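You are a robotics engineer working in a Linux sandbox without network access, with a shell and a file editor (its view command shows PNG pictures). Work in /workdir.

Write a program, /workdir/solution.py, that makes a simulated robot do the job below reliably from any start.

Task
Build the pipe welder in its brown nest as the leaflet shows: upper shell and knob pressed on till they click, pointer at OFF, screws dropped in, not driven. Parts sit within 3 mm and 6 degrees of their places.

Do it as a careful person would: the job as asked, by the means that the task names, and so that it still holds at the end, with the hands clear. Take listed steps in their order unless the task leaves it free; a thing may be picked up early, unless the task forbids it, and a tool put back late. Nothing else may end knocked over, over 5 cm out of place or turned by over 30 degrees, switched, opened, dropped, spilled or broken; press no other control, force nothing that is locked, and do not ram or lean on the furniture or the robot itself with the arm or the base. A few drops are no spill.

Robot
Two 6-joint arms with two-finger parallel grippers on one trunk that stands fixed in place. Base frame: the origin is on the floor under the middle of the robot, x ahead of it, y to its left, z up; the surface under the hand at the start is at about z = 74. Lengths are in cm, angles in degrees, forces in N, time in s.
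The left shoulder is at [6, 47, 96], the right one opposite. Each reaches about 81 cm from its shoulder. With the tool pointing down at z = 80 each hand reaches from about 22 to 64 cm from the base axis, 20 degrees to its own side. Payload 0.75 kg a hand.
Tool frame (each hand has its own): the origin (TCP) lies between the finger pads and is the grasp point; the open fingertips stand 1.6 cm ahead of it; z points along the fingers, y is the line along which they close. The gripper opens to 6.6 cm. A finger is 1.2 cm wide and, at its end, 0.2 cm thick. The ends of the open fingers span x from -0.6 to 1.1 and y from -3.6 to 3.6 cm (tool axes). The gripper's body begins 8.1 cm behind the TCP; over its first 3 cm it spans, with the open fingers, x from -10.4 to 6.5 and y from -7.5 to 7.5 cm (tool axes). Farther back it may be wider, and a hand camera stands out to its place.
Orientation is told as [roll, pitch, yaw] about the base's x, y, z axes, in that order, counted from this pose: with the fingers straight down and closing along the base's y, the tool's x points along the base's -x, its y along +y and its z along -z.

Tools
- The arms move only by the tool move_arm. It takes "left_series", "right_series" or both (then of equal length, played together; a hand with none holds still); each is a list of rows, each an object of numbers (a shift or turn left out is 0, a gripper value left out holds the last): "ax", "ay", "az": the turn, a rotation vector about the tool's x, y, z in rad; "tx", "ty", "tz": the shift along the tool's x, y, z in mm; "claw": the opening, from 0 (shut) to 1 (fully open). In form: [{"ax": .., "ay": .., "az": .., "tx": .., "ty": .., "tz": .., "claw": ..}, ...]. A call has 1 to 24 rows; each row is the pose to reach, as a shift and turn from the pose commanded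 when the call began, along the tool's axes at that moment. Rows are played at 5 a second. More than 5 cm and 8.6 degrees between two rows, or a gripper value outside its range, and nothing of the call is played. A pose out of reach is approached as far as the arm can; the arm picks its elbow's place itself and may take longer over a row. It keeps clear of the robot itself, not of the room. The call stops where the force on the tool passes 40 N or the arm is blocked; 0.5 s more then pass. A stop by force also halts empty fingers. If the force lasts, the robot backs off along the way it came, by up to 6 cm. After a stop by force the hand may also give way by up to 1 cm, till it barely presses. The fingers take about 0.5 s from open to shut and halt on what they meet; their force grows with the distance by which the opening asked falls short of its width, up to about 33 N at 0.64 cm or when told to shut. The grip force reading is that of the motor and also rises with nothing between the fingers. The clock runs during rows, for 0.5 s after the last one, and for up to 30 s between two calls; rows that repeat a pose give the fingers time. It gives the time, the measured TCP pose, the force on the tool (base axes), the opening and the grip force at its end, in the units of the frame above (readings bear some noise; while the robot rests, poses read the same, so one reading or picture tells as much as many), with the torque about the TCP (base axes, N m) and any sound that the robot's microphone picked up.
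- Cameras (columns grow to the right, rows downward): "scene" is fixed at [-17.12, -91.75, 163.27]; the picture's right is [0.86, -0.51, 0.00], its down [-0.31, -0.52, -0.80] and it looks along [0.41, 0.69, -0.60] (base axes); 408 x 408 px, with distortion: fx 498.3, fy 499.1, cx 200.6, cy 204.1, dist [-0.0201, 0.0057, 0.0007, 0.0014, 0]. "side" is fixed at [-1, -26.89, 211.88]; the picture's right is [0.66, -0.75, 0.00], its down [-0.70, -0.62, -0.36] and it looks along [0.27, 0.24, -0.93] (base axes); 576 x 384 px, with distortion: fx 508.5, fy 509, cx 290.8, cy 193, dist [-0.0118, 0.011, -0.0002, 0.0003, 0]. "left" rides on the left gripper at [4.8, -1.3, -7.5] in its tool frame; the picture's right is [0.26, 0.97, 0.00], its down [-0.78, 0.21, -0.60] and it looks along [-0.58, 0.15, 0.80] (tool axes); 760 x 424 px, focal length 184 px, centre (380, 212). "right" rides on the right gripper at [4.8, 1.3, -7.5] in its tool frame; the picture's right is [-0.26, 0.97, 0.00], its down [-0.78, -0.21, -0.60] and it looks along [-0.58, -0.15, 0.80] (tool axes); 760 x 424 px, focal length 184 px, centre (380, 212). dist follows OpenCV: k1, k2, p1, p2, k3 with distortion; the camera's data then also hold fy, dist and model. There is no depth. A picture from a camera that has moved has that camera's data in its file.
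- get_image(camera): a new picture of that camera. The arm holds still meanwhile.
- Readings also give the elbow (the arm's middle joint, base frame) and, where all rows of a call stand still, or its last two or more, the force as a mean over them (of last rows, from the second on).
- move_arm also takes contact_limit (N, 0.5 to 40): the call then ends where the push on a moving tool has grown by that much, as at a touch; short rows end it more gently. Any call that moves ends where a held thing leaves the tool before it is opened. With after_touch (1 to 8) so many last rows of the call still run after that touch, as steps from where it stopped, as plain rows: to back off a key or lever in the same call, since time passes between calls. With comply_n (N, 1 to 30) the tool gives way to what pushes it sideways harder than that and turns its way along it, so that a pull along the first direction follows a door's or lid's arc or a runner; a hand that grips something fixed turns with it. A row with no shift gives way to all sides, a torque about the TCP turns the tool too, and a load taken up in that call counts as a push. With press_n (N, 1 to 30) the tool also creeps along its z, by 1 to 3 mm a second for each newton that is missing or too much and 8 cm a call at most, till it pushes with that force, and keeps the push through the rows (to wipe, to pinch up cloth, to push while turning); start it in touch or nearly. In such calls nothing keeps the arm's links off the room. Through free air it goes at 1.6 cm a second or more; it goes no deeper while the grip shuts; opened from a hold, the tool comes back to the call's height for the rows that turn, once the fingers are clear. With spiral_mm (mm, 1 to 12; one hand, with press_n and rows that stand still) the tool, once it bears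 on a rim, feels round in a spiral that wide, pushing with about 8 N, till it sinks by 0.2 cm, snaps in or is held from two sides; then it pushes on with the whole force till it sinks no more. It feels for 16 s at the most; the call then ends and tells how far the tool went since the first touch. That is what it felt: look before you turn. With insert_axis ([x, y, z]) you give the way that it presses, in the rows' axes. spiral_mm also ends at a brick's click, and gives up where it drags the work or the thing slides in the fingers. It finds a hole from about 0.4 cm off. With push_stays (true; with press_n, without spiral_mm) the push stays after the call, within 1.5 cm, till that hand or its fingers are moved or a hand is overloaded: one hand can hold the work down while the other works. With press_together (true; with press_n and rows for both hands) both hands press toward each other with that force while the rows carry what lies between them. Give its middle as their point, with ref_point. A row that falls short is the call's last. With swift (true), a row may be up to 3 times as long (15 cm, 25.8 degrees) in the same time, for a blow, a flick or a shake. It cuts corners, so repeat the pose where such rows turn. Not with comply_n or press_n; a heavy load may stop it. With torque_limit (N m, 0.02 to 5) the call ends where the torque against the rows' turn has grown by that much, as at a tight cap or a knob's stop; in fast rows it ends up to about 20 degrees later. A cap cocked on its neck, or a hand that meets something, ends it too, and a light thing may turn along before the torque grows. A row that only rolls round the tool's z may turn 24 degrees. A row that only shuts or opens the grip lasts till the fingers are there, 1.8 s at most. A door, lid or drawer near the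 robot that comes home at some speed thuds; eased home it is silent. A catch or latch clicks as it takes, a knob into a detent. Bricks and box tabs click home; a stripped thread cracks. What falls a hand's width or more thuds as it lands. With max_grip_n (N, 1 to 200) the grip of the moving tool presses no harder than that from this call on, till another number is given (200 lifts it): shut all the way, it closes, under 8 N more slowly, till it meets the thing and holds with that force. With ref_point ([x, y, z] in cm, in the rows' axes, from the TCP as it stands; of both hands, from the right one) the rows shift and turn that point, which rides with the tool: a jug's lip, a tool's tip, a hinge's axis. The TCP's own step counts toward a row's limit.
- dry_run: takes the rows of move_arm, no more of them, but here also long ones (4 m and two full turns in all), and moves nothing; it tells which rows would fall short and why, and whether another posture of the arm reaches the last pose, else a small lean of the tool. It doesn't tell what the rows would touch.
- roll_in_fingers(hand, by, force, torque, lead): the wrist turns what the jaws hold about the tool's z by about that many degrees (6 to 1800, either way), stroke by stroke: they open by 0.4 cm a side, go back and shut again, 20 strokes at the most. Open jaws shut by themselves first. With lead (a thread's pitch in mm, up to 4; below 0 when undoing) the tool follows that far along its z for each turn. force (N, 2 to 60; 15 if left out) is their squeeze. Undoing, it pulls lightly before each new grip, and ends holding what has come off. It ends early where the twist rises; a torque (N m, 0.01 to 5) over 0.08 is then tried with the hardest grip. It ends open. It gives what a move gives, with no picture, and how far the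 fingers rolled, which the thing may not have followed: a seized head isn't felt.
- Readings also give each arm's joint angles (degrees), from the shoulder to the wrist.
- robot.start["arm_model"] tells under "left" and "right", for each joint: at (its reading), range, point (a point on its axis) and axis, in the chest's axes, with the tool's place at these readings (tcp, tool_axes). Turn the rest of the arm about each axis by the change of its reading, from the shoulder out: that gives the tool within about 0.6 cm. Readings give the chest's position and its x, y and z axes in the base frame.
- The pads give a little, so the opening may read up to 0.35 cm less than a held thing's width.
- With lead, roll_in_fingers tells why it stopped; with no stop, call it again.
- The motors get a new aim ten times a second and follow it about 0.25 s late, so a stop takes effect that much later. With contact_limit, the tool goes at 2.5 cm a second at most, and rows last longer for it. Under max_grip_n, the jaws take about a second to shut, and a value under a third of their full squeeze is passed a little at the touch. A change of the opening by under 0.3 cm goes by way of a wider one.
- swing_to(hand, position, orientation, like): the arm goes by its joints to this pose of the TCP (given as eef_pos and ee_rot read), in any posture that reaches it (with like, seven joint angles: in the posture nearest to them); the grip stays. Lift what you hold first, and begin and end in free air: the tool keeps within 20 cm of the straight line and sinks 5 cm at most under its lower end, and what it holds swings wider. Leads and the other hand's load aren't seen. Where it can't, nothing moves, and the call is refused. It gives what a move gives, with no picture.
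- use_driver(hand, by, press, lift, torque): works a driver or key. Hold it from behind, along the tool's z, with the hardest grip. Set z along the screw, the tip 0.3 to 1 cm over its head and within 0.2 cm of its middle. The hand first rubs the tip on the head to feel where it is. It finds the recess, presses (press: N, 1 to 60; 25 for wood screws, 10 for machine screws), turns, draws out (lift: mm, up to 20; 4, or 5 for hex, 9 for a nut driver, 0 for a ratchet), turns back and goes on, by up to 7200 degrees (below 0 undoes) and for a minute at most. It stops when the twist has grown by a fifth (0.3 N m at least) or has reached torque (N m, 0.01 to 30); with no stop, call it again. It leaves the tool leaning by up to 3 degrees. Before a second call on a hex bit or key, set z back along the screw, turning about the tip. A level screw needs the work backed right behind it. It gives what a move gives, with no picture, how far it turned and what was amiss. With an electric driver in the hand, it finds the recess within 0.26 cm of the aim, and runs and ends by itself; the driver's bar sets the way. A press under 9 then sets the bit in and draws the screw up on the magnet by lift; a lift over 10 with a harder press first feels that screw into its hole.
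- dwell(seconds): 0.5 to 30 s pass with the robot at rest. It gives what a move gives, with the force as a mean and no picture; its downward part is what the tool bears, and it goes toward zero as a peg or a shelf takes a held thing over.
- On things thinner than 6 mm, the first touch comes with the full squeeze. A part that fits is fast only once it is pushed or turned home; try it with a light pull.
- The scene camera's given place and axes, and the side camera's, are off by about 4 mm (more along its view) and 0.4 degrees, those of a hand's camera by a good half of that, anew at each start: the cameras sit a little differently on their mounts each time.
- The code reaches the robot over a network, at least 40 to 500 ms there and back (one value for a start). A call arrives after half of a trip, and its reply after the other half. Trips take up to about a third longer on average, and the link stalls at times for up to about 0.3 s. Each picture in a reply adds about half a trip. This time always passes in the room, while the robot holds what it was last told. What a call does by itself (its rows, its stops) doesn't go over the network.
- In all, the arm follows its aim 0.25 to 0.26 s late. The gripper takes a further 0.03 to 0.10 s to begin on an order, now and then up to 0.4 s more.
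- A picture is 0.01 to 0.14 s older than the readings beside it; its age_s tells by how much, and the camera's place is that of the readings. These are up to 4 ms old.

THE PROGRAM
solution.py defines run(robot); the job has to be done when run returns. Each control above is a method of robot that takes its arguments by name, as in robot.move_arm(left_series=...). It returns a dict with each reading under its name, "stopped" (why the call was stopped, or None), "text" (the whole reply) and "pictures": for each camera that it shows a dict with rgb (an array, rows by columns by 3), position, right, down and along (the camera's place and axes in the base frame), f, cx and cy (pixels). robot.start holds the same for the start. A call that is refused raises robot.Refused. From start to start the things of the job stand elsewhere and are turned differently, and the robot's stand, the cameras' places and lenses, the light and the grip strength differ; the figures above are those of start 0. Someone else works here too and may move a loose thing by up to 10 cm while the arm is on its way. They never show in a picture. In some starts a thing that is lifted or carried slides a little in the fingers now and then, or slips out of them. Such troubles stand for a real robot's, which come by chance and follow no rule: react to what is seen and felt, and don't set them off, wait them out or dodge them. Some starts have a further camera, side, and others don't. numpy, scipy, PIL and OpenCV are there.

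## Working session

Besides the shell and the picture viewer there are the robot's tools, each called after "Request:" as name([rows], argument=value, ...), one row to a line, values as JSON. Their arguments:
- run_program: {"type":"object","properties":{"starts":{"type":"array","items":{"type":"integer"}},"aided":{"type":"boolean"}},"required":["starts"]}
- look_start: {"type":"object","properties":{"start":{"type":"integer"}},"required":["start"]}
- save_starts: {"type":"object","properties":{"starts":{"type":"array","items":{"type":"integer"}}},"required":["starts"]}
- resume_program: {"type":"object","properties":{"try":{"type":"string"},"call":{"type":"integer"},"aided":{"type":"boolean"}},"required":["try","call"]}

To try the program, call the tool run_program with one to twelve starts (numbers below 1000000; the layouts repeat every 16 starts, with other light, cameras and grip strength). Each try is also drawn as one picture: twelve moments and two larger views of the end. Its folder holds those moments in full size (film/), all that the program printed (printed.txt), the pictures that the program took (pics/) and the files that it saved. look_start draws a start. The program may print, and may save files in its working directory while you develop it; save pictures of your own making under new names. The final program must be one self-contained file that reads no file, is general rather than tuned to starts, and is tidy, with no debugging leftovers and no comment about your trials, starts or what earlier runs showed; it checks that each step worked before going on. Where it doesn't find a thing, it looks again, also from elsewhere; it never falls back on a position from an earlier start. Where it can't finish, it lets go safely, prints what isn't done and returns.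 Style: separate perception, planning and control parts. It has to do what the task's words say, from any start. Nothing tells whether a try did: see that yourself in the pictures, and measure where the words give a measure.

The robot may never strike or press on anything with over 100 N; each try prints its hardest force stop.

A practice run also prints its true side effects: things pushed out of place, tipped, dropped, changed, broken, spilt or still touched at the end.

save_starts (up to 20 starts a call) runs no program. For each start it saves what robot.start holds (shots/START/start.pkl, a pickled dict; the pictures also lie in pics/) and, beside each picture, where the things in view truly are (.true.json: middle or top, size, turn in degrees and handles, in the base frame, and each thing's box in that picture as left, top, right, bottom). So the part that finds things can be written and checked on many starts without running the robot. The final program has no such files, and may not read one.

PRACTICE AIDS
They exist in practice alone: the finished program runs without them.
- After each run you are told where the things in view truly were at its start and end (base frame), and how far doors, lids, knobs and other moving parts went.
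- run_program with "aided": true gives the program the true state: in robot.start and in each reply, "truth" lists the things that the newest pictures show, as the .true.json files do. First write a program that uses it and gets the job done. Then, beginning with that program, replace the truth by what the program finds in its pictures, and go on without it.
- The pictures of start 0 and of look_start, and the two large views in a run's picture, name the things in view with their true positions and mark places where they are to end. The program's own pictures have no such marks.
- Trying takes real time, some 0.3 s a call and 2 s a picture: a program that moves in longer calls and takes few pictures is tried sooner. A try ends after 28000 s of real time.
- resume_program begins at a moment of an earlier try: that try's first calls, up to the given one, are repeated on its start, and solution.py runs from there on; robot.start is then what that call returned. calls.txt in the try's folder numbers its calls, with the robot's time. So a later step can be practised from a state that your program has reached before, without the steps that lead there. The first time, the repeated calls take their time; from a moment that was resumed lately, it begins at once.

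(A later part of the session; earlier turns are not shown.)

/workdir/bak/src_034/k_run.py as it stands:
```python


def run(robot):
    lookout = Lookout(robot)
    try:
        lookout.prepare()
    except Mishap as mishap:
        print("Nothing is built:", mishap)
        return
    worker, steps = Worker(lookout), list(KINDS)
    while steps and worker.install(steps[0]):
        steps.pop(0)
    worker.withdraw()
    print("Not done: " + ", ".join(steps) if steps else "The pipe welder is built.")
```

```bash
cd /workdir && wc -l src/*.py && cat src/j_work.py
```

```text
   224 src/a_geometry.py
   273 src/b_shapes.py
   269 src/c_vision.py
   132 src/d_scene.py
    47 src/da_station.py
   323 src/db_evidence.py
   248 src/dc_screw.py
   132 src/e_kinematics.py
    67 src/f_eye.py
   241 src/g_arm.py
   295 src/h_plan.py
   212 src/i_look.py
   644 src/j_work.py
    14 src/k_run.py
  3121 total
# ======================================================================================
# The job: handling the parts
# ======================================================================================

SCREW_SQUEEZE = 12.0
SCREW_GAP = 1.6
TOUCH = 4.5
HARDEST_PRESS = 13.0
ATTEMPTS = 10


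class Load:
    """A part in a hand. held is its pose in the tool's frame, goal the pose that it is to take.

    pinch: the part's point between the fingertips. twist: the turn about its axis with which it is set down.
    """

    def __init__(self, name, move, held):
        self.name, self.kind, self.move, self.arm = name, KINDS[name], move, move.arm
        self.held, self.pinch, self.support = held, apply(inverse(held), TIP), 0.0
        self.goal, self.twist, self.views, self.tries, self.mishaps = move.goal, pose(), [], 0, 0
        self.least_gap = max(self.arm.gap - 0.4, self.arm.gap / 2)

    def refine(self, view, scene):
        """Finds the part's pose in the tool's frame anew, as it may have slid or turned."""
        self.check_hold()
        if self.kind.stem and self.tries:
            self._refine_by_ends(view)
        elif not self.kind.stem:
            self._refine_by_edges(view, scene.backdrop([self.name], apply(view.tool, TIP)))

    def _refine_by_ends(self, view):
        self.views = self.views[-1:] + [view]
        if len(self.views) == 2:
            sight = StemSight(self.views, view.tool @ self.held, self.kind)
            note("rod", self.arm.gap, sight.head, sight.end, sight.end_noise, screw=sight)
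            self.held = inverse(view.tool) @ sight.pose(0.06, 0.2, view.tool[:3, 1])

    def _refine_by_edges(self, view, others):
        """One picture hardly tells depth, so a pose leaves the last one only by turning, or by sliding one way."""
        def fit_from(pitch=0, x=0, z=0, doubts=(0.05, 3.0, 0.05)):
            start, expected = (view.tool @ shifted(pitched(held, pitch), (x, 0, z)) for held in (self.held, pinched))
            prior = belief([doubts[0], 0.03, doubts[2]], [1.2, doubts[1], 1.2], view.tool)
            return Fit([view], self.kind.shape, start, carried(prior, start[:3, 3] - apply(view.tool, TIP)), others,
                       (6, 4, 3, 2), 3.0 if self.kind.big else 2.0, expected)

        hidden, view.hidden = view.hidden, view.bare
        pinched = shifted(self.held, TIP - apply(self.held, self.pinch))
        fit = first = fit_from() if self.support else fit_from(doubts=(0.07, 2.0, 0.15))
        if fit.support < max(0.92 * self.support, 0.3):
            fits = [fit_from(pitch=pitch, doubts=(doubt, 5, doubt))
                    for size, doubt in ((7, 0.07), (16, 0.15), (28, 0.2)) for pitch in (-size, size)]
            fits += [fit_from(x=x, doubts=(0.2, 2, 0.04)) for x in (-0.4, 0.4)]
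            fits += [fit_from(z=z, doubts=(0.04, 2, 0.2)) for z in (-0.3, 0.3, 0.7)]
            other = max(fits, key=lambda found: found.support)
            fit = other if other.support > fit.support * (1.06 if self.kind.big else 1.17) + 0.02 else fit
        view.hidden = hidden
        note("held", self.name, "%.2f" % fit.support, fit.count, difference(self.held, inverse(view.tool) @ fit.place), "" if fit is first else "other %.2f" % first.support, fit=fit)
        self.held = inverse(view.tool) @ fit.place
        if fit is not first or not self.support:
            self.pinch = apply(inverse(self.held), TIP)
        self.support = max(fit.support, 0.95 * self.support)

    def is_held(self):
        return self.arm.gap > self.least_gap

    def check_hold(self):
        if not self.is_held():
            raise Mishap("the %s slipped out" % self.name)

    def hanging(self):
        """How far the part reaches below the fingertips."""
        return apply(self.arm.tool, TIP)[2] - apply(self.place(), self.kind.skin)[:, 2].min()

    def place(self):
        return self.arm.tool @ self.held

    def miss(self):
        return apply(self.goal, self.kind.nose) - apply(self.place(), self.kind.nose)

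    def height(self):
        return -self.miss()[2]

    def bearing(self):
        """The force with which the part bears on something, friction in the joints included."""
        return self.arm.force[2] + self.kind.weight

    def entered(self):
        return self.height() < self.kind.sure + 0.07

    def touched_at(self, height):
        """Corrects the part's depth before the camera by the height at which it met its seat's rim."""
        excess = height - self.kind.entry - 0.06 * bool(self.kind.slant)
        sight = (apply(self.held, self.kind.nose) - self.arm.camera.mount[:3, 3]) * [1, 0, 1]
        if abs(excess) < 0.35 and not self.kind.big:
            self.held = shifted(self.held, -0.6 * excess * sight / (self.arm.tool[2, :3] @ sight))
            self.pinch = apply(inverse(self.held), TIP)

    def sides(self):
        """The level directions along and across the fingers' closing; the second one flips from try to try."""
        across = unit(self.tool_at(0)[:3, 1] * [1, 1, 0])
        return across, np.cross(UP, across) * (-1) ** self.tries

    def hand(self):
        """The tool's pose in the frame of the goal."""
        return inverse(self.held)

    def tool_at(self, height):
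        """The tool's pose that holds the part at a height over its goal."""
        return shifted(self.goal, height * UP) @ self.hand()

    def landing(self):
        """The pose in which the part comes down. A part without a chamfer comes with one edge first."""
        along = self.sides()[1]
        tipping = np.r_[0.1 * along + 0.05 * UP, np.radians(self.kind.slant) * np.cross(along, UP)]
        return nudged(self.goal, tipping) if self.kind.slant else self.goal

    def lower(self, height, force, stride=0.4):
        """Goes down to a height over the goal, or till the part bears on something with a force."""
        for step in range(12):
            way = self.height() - height
            if way < 0.04 or self.bearing() > force:
                break
            self.arm.sink(min(way + 0.05, stride), 0.14)


class HeldScrew(Load):
    """A screw, held by its head. The head stays put between the fingers, but the shank may swing.

    misses: where its tip has come down in vain, counted from the hole, and how widely that rules the hole out.
    """

    CATCH = 0.11
    OFFSETS = np.array(list(itertools.product(np.arange(-0.24, 0.25, 0.03), np.arange(-0.6, 0.61, 0.03))))

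    def __init__(self, name, move, held):
        super().__init__(name, move, held)
        self.misses, self.touches = [], 0

    def is_held(self):
        return self.arm.grip > 1.5 and self.arm.gap > 0.04

    def refine(self, view, scene):
        self.check_hold()
        sight = ScrewSight([view], view.tool @ self.held)
        self.held = inverse(view.tool) @ sight.pose(0.005, 0.3, view.tool[:3, 1])
        note("rod", self.arm.gap, sight.end, sight.clarity, lean_of(self.place()), screw=sight)

    def hand(self):
        """The hand stays turned as planned, even if the screw hangs askew."""
        planned = self.move.grasp.hand
        return shifted(planned, -apply(planned @ self.held, self.kind.nose))

    def head(self):
        return apply(self.place(), RodSight.HEAD)

    def ray(self, tool):
        """The way in which the camera sees the tip with the tool in a pose, scaled to fall by one."""
        ray = tool[:3, :3] @ (self.held[:3, 3] - self.arm.camera.mount[:3, 3])
        return ray / -ray[2]

    def draw_out(self):
        """Lifts the screw out of its hole in the rack without canting it. Where it jams, it is worked to and fro."""
        arm, clear = self.arm, self.head() + 1.3 * UP
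        arm.rise(0.4)
        for sway in (0, 0.8, -1.2, 1.5, -1.5):
            if sway:
                arm.sink(0.3)
                aside = sway * arm.tool[:3, 1] * [1, 1, 0]
                arm.sweep(*[share * aside for share in (0.3, 0.6, 1, 1, 1, 1, 1, 1, 0.5, 0)])
            arm.lead(apply(self.held, RodSight.HEAD), clear, 0.35, 7.0)
            self.check_hold()
            if self.head()[2] > clear[2] - 0.3:
                return
            note("jammed", sway, self.head() - clear, arm.force)
        raise Mishap("the %s doesn't come out" % self.name)

    def landing(self):
        """Aims where the tip most likely finds the hole, after the misses so far.

        The flatter the camera sees it, the less sure its place is along the line of sight.
        """
        def chance(tips, holes, width=self.CATCH):
            return 0.8 * np.exp(-np.sum((tips - holes) ** 2, -1) / (2 * width ** 2))

        axes = np.array([self.sides()[0], np.cross(UP, self.sides()[0])])
        doubts = [0.09, 0.16 * np.clip(length(self.ray(self.tool_at(0))[:2]), 1, 2)]
        odds = (1 + np.sum((self.OFFSETS / doubts) ** 2, 1)) ** -2
        for miss, width in self.misses:
            odds = odds * (1 - chance(axes @ miss, self.OFFSETS, width))
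        return shifted(self.goal, self.OFFSETS[(chance(self.OFFSETS[:, None], self.OFFSETS) @ odds).argmax()] @ axes)

    def entered(self):
        return self.height() < self.kind.entry - 0.4

    def come_down(self):
        """Lowers the tip into the hole, or onto the shell beside it. Returns where it arrived."""
        landing, tip = shifted(self.landing(), self.kind.entry * UP), self.held[:3, 3]
        self.arm.home_in(shifted(landing, 0.5 * UP) @ self.hand(), tip, 0.15, 0.2, 3)
        touch = self.arm.lead(tip, landing[:3, 3] - 0.55 * UP, 0.17, TOUCH, 0.62)
        return np.r_[touch[:2], self.place()[2, 3]]

    def missed(self, touch, width=CATCH):
        """Notes a miss, and corrects how deep the screw sits by the height at which it met the shell."""
        self.misses.append((touch - self.goal[:3, 3], width))
        excess = self.height() - self.kind.entry + 0.07
        if not -0.35 < excess < 0.8:
            return touch
        self.touches = 1 if excess > 0.3 else self.touches + 1
        depth = max(excess, -0.2) / (self.touches + 0.7)
        shift = depth * self.ray(self.arm.tool)
        self.held = self.held @ pose(-depth * UP)
        self.misses = [(miss + shift, width) for miss, width in self.misses]
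        return touch + shift

    def stand_over(self, tip, slack):
        """Brings the head over a point at which the tip is caught, if it is farther from there than some slack."""
        offset = (tip - self.head()) * [1, 1, 0]
        if length(offset) > slack:
            offset = offset * min(1.0, 0.8 / length(offset))
            self.arm.sweep(offset / 2, offset + 0.04 * unit(offset), offset)
        self.held = inverse(self.arm.tool) @ pointing(self.head(), tip)

    def is_in_hole(self, view, hole):
        """Whether a view shows the shank ending at a hole, and not going down past the shell."""
        head = apply(view.tool @ self.held, RodSight.HEAD)
        sight = ScrewSight([view], pointing(head, hole), RodSight.HEAD[2] - length(head - hole))
        note("hole", sight.end, sight.clarity, self.arm.gap, state(self), screw=sight)
        return sight.clarity > 0.3 and abs(sight.end[0]) < 0.25 and -0.32 < sight.end[1] < 0.2


class Worker:
    """Picks the parts up and sets them in."""

    def __init__(self, lookout):
        self.lookout, self.scene, self.arms = lookout, lookout.scene, lookout.arms
        self.load, self.upset, self.squeeze = None, False, 15.0
        self.failed, self.tamped = [], False

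    def report(self, news):
        print("%4.0f s: %s" % (max(arm.reply["clock"] for arm in self.arms), news))

    def approach(self, name, move):
        """Brings the open fingers round a part. Returns the pose that the tool should have."""
        arm, grasp, scene, kind, lookout = move.arm, move.grasp, self.scene, KINDS[name], self.lookout
        lookout.use(arm)
        scene.places[name] = move.start
        tool, judge = grasp.twisted(move.start, move.twist) @ grasp.hand, Judge(scene.relief([name]))
        gap = SCREW_GAP if kind.screw and scene.at_home(name) else judge.opening(tool, grasp.gap(move.twist))
        rise = apply(move.start, kind.skin)[:, 2].max() - apply(tool, finger_points(gap))[:, 2].min()
        arm.travel(shifted(tool, (rise + 0.8) * UP), max(gap, 2.5), CRUISE)
        view = lookout.look(arm)
        doubt = 0.06 if scene.at_home(name) else 0.09 if view.placed else 0.2
        tipping = 0.7 if min(lean_of(move.start), abs(lean_of(move.start) - 88.5)) < 3 else 3.0
        fit = lookout.measure(name, [view], move.start, [doubt, doubt, 0.04 * tipping], [tipping, tipping, 2.5])
        doubtful = not (kind.screw or scene.at_home(name)) and fit.support < 0.35
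        if doubtful and lookout.shows(name, view, fit.place) < 0.1:
            raise Mishap("the %s isn't where it was" % name)
        scene.places[name] = fit.place
        tool = arm.tool @ inverse(view.tool) @ grasp.twisted(fit.place, move.twist) @ grasp.hand
        if kind.screw:
            arm.home_in(shifted(tool, 0.45 * UP), across=0.15, along=0.2, tries=3, gap=gap)
            arm.lead(TIP, apply(tool, TIP) + 0.04 * UP, 0.17, TOUCH + 1)
            arm.relax()
            if apply(arm.tool, TIP)[2] > apply(tool, TIP)[2] + 0.14:
                arm.lead(TIP, apply(tool, TIP) + 0.04 * UP, 0.17, TOUCH + 1)
            miss = apply(tool, TIP) - apply(arm.tool, TIP)
        else:
            miss = arm.home_in(tool, across=0.12, gap=gap, clear=np.clip(rise - 0.5, 0, 1))
        note("near", name, gap, miss, arm.force[2])
        if length(miss[:2]) > 0.35 or miss[2] < -0.4:
            raise Mishap("the fingers don't get round the %s" % name)
        for step in range(3 if np.ptp(apply(fit.place, kind.skin)[:, 2]) < 0.7 else 0):
            if arm.force[2] < TOUCH:
                arm.sink(0.12)
        return tool

    def pick(self, name, move):
        """Takes a part up."""
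        arm, grasp, kind = move.arm, move.grasp, KINDS[name]
        tool = self.approach(name, move)
        by_head = kind.screw and not grasp.spare
        arm.close(np.clip(0.48 - 0.64 * SCREW_SQUEEZE / self.squeeze, 0.15, 0.2) if by_head else 0.0, grasp.width > 0.6)
        held = inverse(arm.tool) @ tool @ inverse(grasp.hand)
        held = shifted(inverse(grasp.hand), (apply(held, apply(grasp.hand, TIP)) - TIP) * [1, 0, 1])
        note("grip", name, arm.gap, arm.grip, arm.force[2])
        if not max(grasp.width - 0.45, 0.62 * grasp.width if by_head else 0.05) < arm.gap < grasp.width + 0.3:
            raise Mishap("the fingers missed the %s" % name)
        self.squeeze = max(self.squeeze, arm.grip)
        load = (HeldScrew if kind.screw else Load)(name, move, held)
        load.twist = inverse(self.target(load)) @ move.goal
< truncated lines 308-337 >
...lf.scene.relief([load.name])).best(
                    arm, load.hand(), [load.goal @ twist for twist in load.kind.alike()], arm.gap, height, 0.35, 0.4)
                if goal is None:
                    break
                load.twist, load.goal = load.twist @ inverse(load.goal) @ goal, goal
            arm.travel(load.tool_at(height), None, CRUISE + load.hanging())
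            self.sight(load)
            if self.is_reachable(load):
                return
        raise Mishap("the %s has turned in the fingers" % load.name)

    def sight(self, load):
        """Measures the load and its goal in one picture."""
        view = self.lookout.look(load.arm, load)
        if load.move.to_seat and self.scene.seated:
            self.lookout.find_shell(view)
        if not load.kind.screw:
            load.refine(view, self.scene)
        load.goal = load.arm.tool @ inverse(view.tool) @ self.target(load)

    def set_down(self, load):
        """Stands a load on the bench."""
        load.arm.glide(load.tool_at(0.5), step=0.6)
        load.lower(-0.15, 5.0)
        standing = shifted(load.place(), -load.height() * UP)
        self.scene.places[load.name] = self.target(load) @ inverse(load.goal) @ standing
        self.let_go(load)

    def let_go(self, load):
        """Opens the fingers as far as there is room, and lifts them clear."""
        arm, width, judge = load.arm, load.move.grasp.width, Judge(self.scene.relief([load.name]))
        tool = self.target(load) @ inverse(load.goal) @ arm.tool
        top = apply(load.place(), load.kind.skin)[:, 2].max()
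        arm.relax()
        self.load, gap = None, judge.widest(tool, width)
        arm.set_gap(gap)
        note("open", gap, arm.gap, arm.grip, arm.force[2])
        if arm.grip > 1.5:
            gap = min(max(arm.gap, gap) + 0.4, FULL_GAP)
            arm.set_gap(gap)
        wider = judge.widest(shifted(tool, 0.5 * UP), width)
        if wider > gap + 0.3:
            arm.rise(0.6)
            arm.set_gap(wider)
        arm.rise(max(top - apply(arm.tool, finger_points(arm.gap))[:, 2].min() + 1.0, 1.0))

    def land(self, load):
        """Lowers a load onto its seat's rim, or past it."""
        kind = load.kind
        hover = kind.entry + (0.3 if kind.big else 0.25)
        load.arm.home_in(shifted(load.landing(), hover * UP) @ load.hand(), apply(load.held, kind.nose), 0.08, 0.15, 3)
        load.lower(kind.sure, TOUCH, 0.19)

    def feel_round(self, load):
        """Slides a load that lightly bears on a rim to and fro, and follows it down where it gives."""
        arm, (across, along) = load.arm, load.sides()
        if load.bearing() > 6:
            arm.push(UP * min(0.035 * (load.bearing() - 4), 0.3))
        if not load.kind.slant:
            toward = unit(load.miss() * [1, 1, 0])
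            arm.sweep(*[toward * reach for reach in (0.2, 0.35, 0.35, 0, 0)])
            load.lower(load.kind.sure, TOUCH - 1, 0.15)
        if not load.entered():
            miss = load.miss() * [1, 1, 0]
            middle, end = miss @ across, miss @ along - 0.24
            arm.sweep(*[across * (middle + side) + along * reach for side, reach in zip(
                [0.3, 0.3, -0.3, -0.3] * 3, np.linspace(end + 0.42, end, 12))], miss - 0.1 * along, miss - 0.1 * UP)
            load.lower(load.kind.sure, TOUCH, 0.15)

    def try_entry(self, load):
        """Lands a load on its seat and feels for the way in. Tells whether it went in."""
        self.land(load)
        trace = [state(load)]
        rim = load.height()
        for attempt in range(2):
            before = load.height()
            if not load.entered():
                self.feel_round(load)
                trace += [state(load)]
            if load.height() > before - 0.1:
                break
        note("TRY", load.name, "IN" if load.entered() else "no", *trace)
        if load.entered():
            return True
        load.touched_at(rim)
        return False

    def push_home(self, load):
        """Takes a load that has entered down to where it can be let go. Tells whether it got there."""
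        arm, kind = load.arm, load.kind
        if self.has_clicked(load):
            return True
        if not kind.stem:
            load.refine(self.lookout.look(arm, load), self.scene)
        note("in", state(load), lean_of(load.place()))
        if load.height() > kind.entry - 0.12 or lean_of(load.place()) > kind.slant + 4:
            return False
        load.lower(kind.drop, 7.0)
        for wiggle in range(3):
            hangs = load.height() > kind.drop + 0.15 or kind.big and kind.buttons and load.bearing() > 6
            if hangs and not self.has_clicked(load):
                miss = load.miss() * [1, 1, 0]
                arm.sweep(*[miss + [x, y, 0] for x, y in circle(0, 0, 0.2, 6)], miss)
                load.lower(kind.drop, 7.0)
                note("wiggle", state(load))
        if kind.buttons and not kind.big and load.height() < 0.35 and not self.has_clicked(load):
            load.lower(-0.3, 9.0)
        note("down", state(load))
        if self.has_clicked(load):
            return True
        if load.tries and kind.stands and kind.entry < 0.8 and not kind.buttons:
            return load.height() < kind.entry - 0.27 and length(load.miss()[:2]) < 0.2
        return load.height() < kind.drop + 0.25 and length(load.miss()[:2]) < 0.33

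    def insert(self, load):
        """Brings a load into its seat, as deep as it can be let go."""
        arm, kind = load.arm, load.kind
        self.carry(load, kind.entry + 1.2)
        while not (self.try_entry(load) and self.push_home(load)):
            load.tries += 1
            if load.tries % (6 if kind.stands else 16) == 0:
                raise Mishap("the %s doesn't go in" % load.name)
            arm.rise(max(kind.entry + 0.7 - load.height(), 0.3))
            if kind.stem:
                load.views = [self.lookout.look(arm, load)]
                arm.rise(1.0)
            self.sight(load)
            if not self.is_reachable(load):
                self.carry(load, kind.entry + 1.2)

    def aim_screw(self, load):
        """Measures a screw against the plain top of the shell, then brings it over its hole and measures that."""
        arm, plain = load.arm, apply(self.scene.shell(), PLAIN_TOP)
        tool = load.tool_at(CRUISE - load.goal[2, 3])
        shown = shifted(tool, plain - (CRUISE - plain[2]) * load.ray(tool) - apply(tool, load.held[:3, 3]))
        cruise = apply(tool, TIP)[2]
        arm.travel(shown if Judge(None).reach(arm, shown, 0) is not None else tool, None, cruise)
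        load.refine(self.lookout.look(arm, load), self.scene)
        arm.travel(load.tool_at(load.kind.entry + 1.2), None, cruise)
        self.sight(load)

    def try_hole(self, load):
        """Lets a screw down at its hole, and checks by a look that it goes in. Tells whether it did."""
        kind, touch = load.kind, load.come_down()
        note("TRY", load.name, "IN" if load.entered() else "no", 10 * (touch - load.goal[:3, 3])[:2], state(load))
        if not load.entered():
            load.stand_over(load.missed(touch), 0.2)
            load.lower(kind.entry - 0.55, TOUCH, 0.2)
            note("stood", state(load), lean_of(load.place()))
        if not load.entered():
            return False
        if not load.is_in_hole(self.lookout.look(load.arm, load), apply(self.scene.seat(load.name), kind.entry * UP)):
            load.missed(touch, 0.2)
            return False
        load.stand_over(load.goal[:3, 3], 0.15)
        load.lower(kind.drop, 7.0)
        note("down", state(load))
        return load.height() < kind.entry - 0.75

    def drop_in(self, load):
        """Brings a screw into its hole, as deep as it can be let go."""
        self.aim_screw(load)
        while not self.try_hole(load):
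            load.tries += 1
            if load.tries % 16 == 0:
                raise Mishap("the %s doesn't go in" % load.name)
            load.arm.rise(max(load.kind.entry + 0.7 - load.height(), 0.3))
            self.aim_screw(load)

    def is_seated(self, name, arm):
        """Checks with a look whether a part that was let go sits in its seat."""
        arm.set_gap(max(arm.gap, min(arm.gap + 1.5, 4.0)))
        views, place = [self.lookout.look(arm)], self.scene.places[name]
        if KINDS[name].screw:
            score = Litter(self.scene, views, name).in_hole(place)
            note("seated", score)
            return score > 0.5
        found = self.lookout.standing(name, views, place)
        if found is None or not found.plausible:
            return False
        self.scene.places[name] = found.place
        return self.scene.in_seat(name)

    def catches(self):
        """How many catches hold, going by the sounds."""
        return self.lookout.sounds.count("snap") - self.lookout.sounds.count("pop")

    def has_clicked(self, load):
        """Whether a load's catch has taken."""
        return bool(load.kind.buttons) and self.catches() > sum(bool(KINDS[name].buttons) for name in self.scene.seated)

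    def press(self, point, force, way):
        """Presses on a point with shut fingertips, till something clicks, a force is reached or a way is made."""
        choice = Judge(self.scene.relief()).pressing(self.arms, point + 0.3 * UP)
        if choice is None:
            return
        arm, tool = choice
        self.lookout.use(arm)
        arm.travel(shifted(tool, 1.5 * UP), 0, CRUISE)
        view, before = self.lookout.look(arm), self.catches()
        tool = arm.tool @ inverse(view.tool) @ tool
        arm.home_in(shifted(tool, 0.2 * UP), across=0.15, along=0.2, tries=2)
        for step in range(12):
            arm.sink(0.2)
            note("press", apply(arm.tool, TIP) - point, arm.force, arm.sounds)
            if arm.force[2] > force or self.catches() != before or tool[2, 3] - arm.tool[2, 3] > way + 0.3:
                break
        arm.rise(2.5)

    def tamp(self, name):
        """Presses lightly on a part that has stuck on the way into its seat."""
        crown = KINDS[name].crown
        point = apply(self.scene.places[name], crown)
        note("TAMP", name)
        self.press(point, 7.0, point[2] - apply(self.scene.seat(name), crown)[2] + 0.3)
        self.tamped = True

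    def latch(self):
        """Presses the seated parts that have a catch until each has clicked. Tells whether they all hold."""
        names = [name for name in self.scene.seated if KINDS[name].buttons]
        for name in names[::-1]:
            for button in KINDS[name].buttons:
                if self.catches() < len(names):
                    self.press(apply(self.scene.seat(name), button), HARDEST_PRESS, 1.0)
        return self.catches() >= len(names)

    def recover(self, keep=True):
        """Gets the hand clear after a mishap. What it still holds is stood on the bench, unless it would fall over."""
        load, arm = self.load, self.lookout.active
        if load is None and 0.05 < arm.gap < 6:
            arm.set_gap(arm.gap + 0.5)
        if load is not None:
            self.scene.places[load.name] = load.place()
            load.mishaps += 1
        arm.rise(max(1.0, CRUISE - 1 - apply(arm.tool, TIP)[2]))
        if load is not None and not load.is_held():
            self.load = None
        elif load is not None and (load.kind.stands or load.mishaps > 2 or not keep):
            load.move = Planner(self.scene, [arm], load.name).put_back(load.move, load.held)
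            load.goal, load.twist = load.move.goal, pose()
            arm.travel(load.tool_at(2.0), None, CRUISE + 2)
            self.set_down(load)
        self.upset = False

    def take(self, name):
        """Plans a part's next move, and picks it up."""
        move = Planner(self.scene, self.arms, name, self.failed).next_move()
        if move is None:
            raise Mishap("no hand can take the %s as it lies" % name)
        note("PLAN", name, move.arm.side, move.grasp.width, move.grasp.lean, move.twist, move.to_seat, move.cost)
        self.failed.append(move.grasp)
        self.tamped = False
        self.pick(name, move)

    def deliver(self, load):
        """Ends a load's move. Tells whether it then sits in its seat."""
        if not load.move.to_seat:
            self.carry(load, 1.5)
            self.set_down(load)
            self.failed.pop()
            return False
        (self.drop_in if load.kind.screw else self.insert)(load)
        self.scene.places[load.name] = self.target(load)
        self.let_go(load)
        return self.is_seated(load.name, load.arm)

    def advance(self, name, jammed):
        """Does what a part that is in sight needs next. Tells whether it then sits in its seat."""
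        scene = self.scene
        if self.load is None:
            if scene.in_seat(name) and not jammed:
                return True
            if KINDS[name].crown and scene.over_seat(name) and not self.tamped:
                self.tamp(name)
                return False
            self.take(name)
        return self.deliver(self.load)

    def install(self, name):
        """Does one part's step of the leaflet. Tells whether that worked."""
        scene, jammed, self.failed = self.scene, False, []
        for attempt in range(ATTEMPTS):
            note("ATTEMPT", name, attempt, snapshot=(self, name))
            try:
                if self.upset:
                    self.recover()
                if name not in scene.seated:
                    if self.load is None and not self.lookout.locate(name, attempt > 0):
                        self.report("the %s is nowhere to be seen" % name)
                        return False
                    seated, jammed = self.advance(name, jammed), False
                    if not seated:
                        self.report("the %s isn't in its seat yet" % name)
                        continue
                    scene.seat_part(name)
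                if self.latch():
                    self.report("the %s is in" % name)
                    return True
                self.report("a catch hasn't clicked")
                if KINDS[name].buttons:
                    scene.seated.remove(name)
                    jammed = True
            except SETBACKS as mishap:
                note("MISHAP", str(mishap))
                self.report("setback, %s" % mishap)
                self.upset = True
        return False

    def withdraw(self):
        """Lets go of what is held and takes both hands away."""
        for attempt in range(4):
            try:
                if self.upset or self.load:
                    self.recover(keep=False)
                for arm in self.arms:
                    self.lookout.park(arm)
                return
            except SETBACKS:
                self.upset = True


def pitched(held, degrees):
    """A held part's pose after it has turned about the line between the fingertips."""
    return pose(TIP) @ turn("y", degrees) @ pose(-TIP) @ held
```

```bash
cd /workdir && cat src/h_plan.py src/k_run.py
```

```text
# ======================================================================================
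# Planning: grasps, and ways to bring a part to its seat
# ======================================================================================


def finger_points(gap):
    """Points on the fingers, in the tool's frame."""
    points = []
    for rise in np.r_[np.arange(0, 2.5, 0.2), np.arange(2.5, 7.1, 0.75)]:
        inner, outer = gap / 2 + FINGER_TAPER * rise, gap / 2 + 0.2 + 0.43 * min(rise, 5.6)
        xs = np.linspace(-0.13 - 0.365 * rise, 0.84 + (0.2 if rise < 5 else 0.3) * rise, 5 + int(rise))
        points += [(x, sign * y, TIP_Z - rise) for x in xs for y in (inner, outer) for sign in (-1, 1)]
    return np.array(points)


BODY_POINTS = np.array([(x, y, z) for z in (-8.1, -11.1, -15.0) for x, half in (
    (-10.4, 3.0), (-8.0, 3.0), (-5.5, 3.0), (-3.0, 7.5), (0.0, 7.5), (3.0, 7.5), (4.8, 3.5), (6.5, 3.5))
                        for y in np.linspace(-half, half, 7)])
BODY_GUARD = np.array([(9.1, 0, -9), (-6, 0, -9), (0, 0, -20)]
                      + [(x, side * y, -9) for side in (-1, 1) for x, y in ((0, 10.7), (7, 7.5), (-4.5, 7.5))])
STAND_EDGE = 15.2
LEANS = (0, 8, -8, 16, -16, 24, -24, 32, -32, 40, -38, 46, -44, 52)
OPENING, LETTING_GO = 0.9, 0.36
SHALLOW_BITE = np.array([-0.35, 0.0, -0.15])
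DETOUR = 20.0


class Grasp:
    """A way to hold a part. hand: the tool's pose in the part's frame. bite: the point's offset from the fingertips."""

    def __init__(self, cost, point, yaw, width, lean, bite, spare, opening=OPENING):
        self.cost, self.point, self.width, self.lean, self.spare = cost, np.array(point, float), width, lean, spare
        self.opening = opening
        self.hand = pose(point) @ turn("z", yaw - 90) @ DOWN @ turn("y", -lean) @ pose(-TIP - bite)

    def gap(self, twist=0.0):
        """The opening with which the fingers come down."""
        return min(self.width + self.opening + abs(twist) / 40, FULL_GAP)

    def twisted(self, place, twist):
        """The pose into which the closing fingers turn a part."""
        pivot = apply(place, self.point)
        return pose(pivot) @ turn("z", twist) @ pose(-pivot) @ place


def grasps_of(kind, upright=True):
    leans = LEANS if upright else LEANS + (90, -90, 70, -70, 110, -110, 136, -136, 128, -128, 142, -142)
    bites = [(12 * back, kind.bite + back * UP) for back in ((0,) if upright else (0, 0.2, 0.35))]
    costs = {lean: kind.big * max(0, abs(lean) - 20) for lean in leans}
    if kind.screw:
        bites = bites[:1] + [(6, SHALLOW_BITE)] * (not upright)
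        costs = {lean: 30 * (lean < 16) + 1.2 * max(0, lean - 32) * (lean < 56) for lean in leans if 0 <= lean <= 90}
    opening, step = OPENING if upright else 0.5, 14 if kind.screw else 3
    return [Grasp(step * rank + extra + cost, point, yaw + flip, width, lean, bite, rank >= len(kind.grips), opening)
            for rank, (point, yaw, width) in enumerate(kind.grips + kind.spare) for flip in (0, 180)
            for lean, cost in costs.items() for extra, bite in bites]


def tool_lean(tool):
    return 180 - lean_of(tool)


class Judge:
    """Rates poses of a hand among the things on the bench. Lower is better; None means impossible."""

    def __init__(self, relief):
        self.relief = relief
        self._fingers = {}

    def fingers_room(self, tool, gap, margin):
        gap = round(gap, 1)
        if gap not in self._fingers:
            self._fingers[gap] = finger_points(gap)
        return self.relief.room(apply(tool, self._fingers[gap]), margin)

    def widest(self, tool, width):
        """How wide there is room to open the fingers round a part."""
        spares = (spare for spare in (1.2, 0.9, 0.7, 0.5) if self.fingers_room(tool, width + spare, 0.1) > 0)
        return min(width + next(spares, LETTING_GO), FULL_GAP)

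    def opening(self, tool, least):
        """The opening with which the fingers best come down round a part."""
        spares = (spare for spare in (0.9, 0.6, 0.3) if self.fingers_room(tool, least + spare, 0.4) > 0)
        return min(least + next(spares, 0), FULL_GAP)

    def reach(self, arm, tool, lift):
        chain = arm.chain
        if chain.stretch(tool) < -4:
            return None
        for height in (lift, 0):
            joints = arm.calibration.joints(shifted(tool, height * UP))
            read = chain.forward(joints)
            if not chain.reaches(read, 0.7) or apply(read, BODY_GUARD)[:, 0].min() < STAND_EDGE:
                return None
        return (4 * max(0.0, 2.5 - chain.stretch(read)) + 1.5 * max(0.0, joints[1] - 65)
                + 0.2 * max(0.0, abs(joints[5]) - 140) + 0.5 * max(0.0, 30 - joints[4]))

    def hand(self, arm, tool, gap, lift, sink=0.0):
        """sink: how much higher than planned the hand may let go."""
        if tool[2, 2] > -0.56 or abs(tool[2, 1]) > 0.45:
            return None
        cost = self.reach(arm, tool, lift)
        if cost is None or self.relief.room(apply(tool, BODY_POINTS), 0.6) < 0.3:
            return None
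        for margin, penalty in ((0.4, 0), (0.2, 4), (0.1, 10), (0.0, 25)):
            if self.fingers_room(tool, gap, margin) + sink > 0.02:
                return cost + penalty + 40 * abs(tool[2, 1])
        return None

    def best(self, arm, hand, places, gap, lift, lean_cost, sink=0.0, skew_cost=0.0):
        """The cost and the best of some poses of a part that look alike."""
        rated = []
        for place in places:
            tool = place @ hand
            cost = self.hand(arm, tool, gap, lift, sink)
            if cost is not None:
                spun = abs(arm.chain.solve(tool)[5])
                along, across = tool[:3, 1] @ self.relief.station[:3, :2]
                skew = np.arctan2(across, along)
                cost += skew_cost * (np.sin(6 * skew) ** 2 + 0.4 * np.sin(3 * skew) ** 2)
                rated.append((cost + lean_cost * tool_lean(tool) + 0.01 * spun, place))
        return min(rated, key=lambda item: item[0]) if rated else (None, None)

    def vantage(self, arm, point, distance, slope, spun, gap):
        """A free pose from which the camera has a point in view; slope tells how obliquely."""
        bearing = arm.chain.bearing(point)
        options = itertools.product(range(-20, 57, 4), range(-90, 91, 15), (0, 3, 6), (0, 2, 4, 6))
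        for lean, swivel, farther, outward in sorted(options, key=lambda item: np.abs(item) @ (0.1, 0.05, 0.7, 0.7)):
            tool = turn("z", bearing) @ turn("y", -lean) @ turn("z", spun + swivel) @ DOWN
            aim = [4.8 - slope * (distance + farther), 0, distance + farther - 7.5]
            tool = shifted(tool, point + [outward, 0, 0] - apply(tool, aim))
            cost = self.reach(arm, tool, 0)
            if cost is not None and cost < 3 and self.relief.room(apply(tool, BODY_POINTS), 1.5) > 1.5 and \
                    self.fingers_room(tool, gap, 1.0) > 1:
                return tool
        return None

    def pressing(self, arms, point):
        """The arm and the pose with which shut fingertips best press on a point, or None."""
        rated = []
        for arm, lean in itertools.product(arms, LEANS[:9]):
            hand = Grasp(0, (0, 0, 0.5 * abs(np.sin(np.radians(lean)))), 0, 0, lean, 0, False).hand
            cost, place = self.best(arm, hand, [flat_pose(*point, yaw) for yaw in range(0, 360, 20)], 0, 3.0, 0.5, 0.2)
            if cost is not None:
                rated.append((cost, arm, place @ hand))
        return min(rated, key=lambda item: item[0])[1:] if rated else None


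class Move:
    """One pick and place: the arm, the grasp, and the part's pose before and after.

    twist: how far the closing fingers turn the part.
    """

    def __init__(self, cost, arm, grasp, start, twist, goal=None, to_seat=False):
        self.cost, self.arm, self.grasp, self.start, self.twist = cost, arm, grasp, start, twist
        self.goal, self.to_seat = goal, to_seat

    def ending(self, cost, goal, to_seat):
        return Move(self.cost + cost, self.arm, self.grasp, self.start, self.twist, goal, to_seat)


def cheapest(moves):
    return min((move for move in moves if move is not None), key=lambda move: move.cost, default=None)


class Planner:
    """Finds the next move for a part: straight to its seat, or to a free spot from which that is easier.

    Grasps like those that have failed count as dearer. So do those that close askew on the six-sided head of a screw
    in the rack, which then snaps round and may wedge in its hole.
    """

    def __init__(self, scene, arms, name, failed=()):
        self.scene, self.arms, self.name, self.kind = scene, arms, name, KINDS[name]
        self.judge = Judge(scene.relief(without=[name]))
        self.place = scene.places[name]
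        self.grasps = grasps_of(self.kind, lean_of(self.place) < 45)
        self.skew_cost = 30 * (self.kind.screw and lean_of(self.place) < 20 and scene.at_home(name, 2.0))
        for grasp, other in itertools.product(self.grasps, failed):
            grasp.cost += (other.width == grasp.width) * (10 if abs(other.lean - grasp.lean) < 10 else 5)
        seats = [scene.seat(name) @ twist for twist in self.kind.alike()]
        self.endings = []
        fitting = [grasp for grasp in self.grasps if not (grasp.spare and (self.kind.stands or self.kind.screw))]
        for arm, grasp in itertools.product(arms, fitting):
            cost, goal = self.judge.best(arm, grasp.hand, seats, grasp.width + LETTING_GO, self.kind.entry + 1.5, 0.35,
                                         self.kind.drop if self.kind.screw else min(0.3, self.kind.entry / 2))
            if cost is not None:
                self.endings.append((cost + 2 * DETOUR * grasp.spare, arm, grasp, goal))
        self.endings.sort(key=lambda item: item[0] + item[2].cost)

    def pick(self, arm, grasp, place, twists=(0,), sink=0.0):
        starts = [place @ alike for alike in self.kind.alike(True)]
        for twist in twists:
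            turned = [grasp.twisted(start, twist) for start in starts] if twist else starts
            cost, best = self.judge.best(arm, grasp.hand, turned, grasp.gap(twist), 3.0, 0.2, sink, self.skew_cost)
            if cost is not None:
                start = next(start for start, other in zip(starts, turned) if other is best)
                return Move(cost + grasp.cost + abs(twist), arm, grasp, start, twist)
        return None

    def picks(self, twists=(0,), sink=0.0):
        """The ways to take the part up as it lies, the best first."""
        moves = [self.pick(arm, grasp, self.place, twists, sink) for arm in self.arms for grasp in self.grasps]
        return sorted(filter(None, moves), key=lambda move: move.cost)

    def put(self, picks, spots):
        """The best move that sets the part down in one of some poses."""
        rated = [self.judge.best(pick.arm, pick.grasp.hand, spots, pick.grasp.gap(), 3.0, 0.2) for pick in picks]
        return cheapest(pick.ending(cost + DETOUR, spot, False)
                        for pick, (cost, spot) in zip(picks, rated) if cost is not None)

    def direct(self, place):
        best = None
        for cost, arm, grasp, goal in self.endings:
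            if best is not None and cost + grasp.cost >= best.cost:
                break
            pick = self.pick(arm, grasp, place)
            best = cheapest([best, pick and pick.ending(cost, goal, True)])
        return best

    def free_spots(self, side, near):
        """Poses of the part on one of its sides, on level ground with room round them, nearest to a point first."""
        kind, relief = self.kind, self.judge.relief
        side = shifted(side, -apply(side, kind.middle) * [1, 1, 0] - apply(side, kind.skin)[:, 2].min() * UP)
        body = np.unique(np.round(apply(side, kind.skin) * [2, 2, 0]) / 2, axis=0)
        base = body * (0.6 if kind.big else 2.0)
        grid = np.array(list(itertools.product(np.arange(-36, 39, 2.0), np.arange(-15, 12, 2.0), [0.0])))
        grid[:, 2] = relief.height(apply(self.scene.station, grid), 0.0)[0]
        for x, y, level in grid[np.argsort(np.linalg.norm(apply(self.scene.station, grid) - near, axis=1))]:
            for yaw in range(0, 360, 30) if level < 1.1 else ():
                spot = flat_pose(x, y, level, yaw)
                points, spot = apply(spot, body), self.scene.station @ spot
                if points[:, 1].min() > BENCH_EDGE + 1 and points[:, 0].max() < 40 and \
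                        relief.room(apply(spot, body), 0.8 if kind.big else 1.8) > -0.1 and \
                        relief.height(apply(spot, base), 0.0)[0].min() > level - 0.1:
                    yield spot @ side

    def detour(self, to_beat, twists=(0,)):
        """The best move to an upright pose from which the part can go to its seat."""
        picks = [pick for pick in self.picks(twists) if abs(pick.grasp.lean) < 56][:14]
        if not picks or not self.endings:
            return None
        best, floor = None, DETOUR + picks[0].cost + self.endings[0][0]
        for count, spot in enumerate(self.free_spots(pose(), self.place[:3, 3]) if floor < to_beat else ()):
            way = 0.05 * length(spot[:3, 3] - self.place[:3, 3]) + 0.01 * count
            if floor + way + 2 >= to_beat:
                break
            move = self.put(picks, [spot])
            onward = self.direct(spot) if move is not None and move.cost + way < to_beat else None
            if onward is not None and move.cost + onward.cost + way < to_beat:
                best, to_beat = move, move.cost + onward.cost + way
        return best

    def turn_round(self):
        """A move that lays a fallen part so that it can then be stood up, or taken to its seat."""
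        picks = (self.picks() or self.picks(sink=0.2))[:30]
        sides = [side for side, _ in self.kind.sides() if 45 < lean_of(side) < 135]
        if picks and lean_of(self.place) < 135:
            alike = [side @ twist for side in sides for twist in self.kind.alike(True)]
            sides = [min(alike, key=lambda side: (side @ picks[0].grasp.hand)[2, 2])]
        elif self.kind.turns == ROUND:
            sides = [side @ twist for side in sides for twist in self.kind.alike()[::2]]
        standing = [grasp for grasp in self.grasps if 36 < abs(grasp.lean) < 56]
        for side in sides if picks else ():
            handy = picks[0].arm.chain.shoulder * [1, 0.6, 0] + [32, 0, BENCH_Z]
            for spot in itertools.islice(self.free_spots(side, handy), 240):
                move = self.put(picks, [spot])
                if move is not None and not self.kind.stands:
                    if self.direct(spot):
                        return move
                elif move is not None:
                    onward = filter(None, (self.pick(move.arm, grasp, spot) for grasp in standing))
                    upright = [shifted(turn("z", yaw), apply(spot, self.kind.middle) * [1, 1, 0]
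                                       + apply(spot, self.kind.skin)[:, 2].min() * UP) for yaw in range(0, 360, 30)]
                    if self.put(list(onward), upright):
                        return move
        return None

    def put_back(self, move, held):
        """A move that stands a held part on the bench, with the hand turned as it was meant to be if need be."""
        for hand in (inverse(held), move.grasp.hand):
            for spot in itertools.islice(self.free_spots(pose(), self.place[:3, 3]), 600):
                if self.judge.hand(move.arm, spot @ hand, move.grasp.gap(), 3.0) is not None:
                    return Move(0, move.arm, move.grasp, self.place, 0, spot @ hand @ held)
        return Move(0, move.arm, move.grasp, self.place, 0, move.start @ move.grasp.hand @ held)

    def next_move(self):
        if not self.kind.stands:
            return self.direct(self.place) or (self.turn_round() if lean_of(self.place) > 45 else None)
        if lean_of(self.place) > 45:
            return self.detour(np.inf) or self.turn_round()
        direct = self.direct(self.place)
        to_beat = np.inf if direct is None else direct.cost
        return self.detour(to_beat) or direct or self.detour(np.inf, (14, -14, 28, -28))


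def run(robot):
    lookout = Lookout(robot)
    try:
        lookout.prepare()
    except SETBACKS as mishap:
        print("Nothing is built:", mishap)
        return
    worker, steps = Worker(lookout), list(KINDS)
    while steps and worker.install(steps[0]):
        steps.pop(0)
    worker.withdraw()
    print("Not done: " + ", ".join(steps) if steps else "The pipe welder is built.")
```

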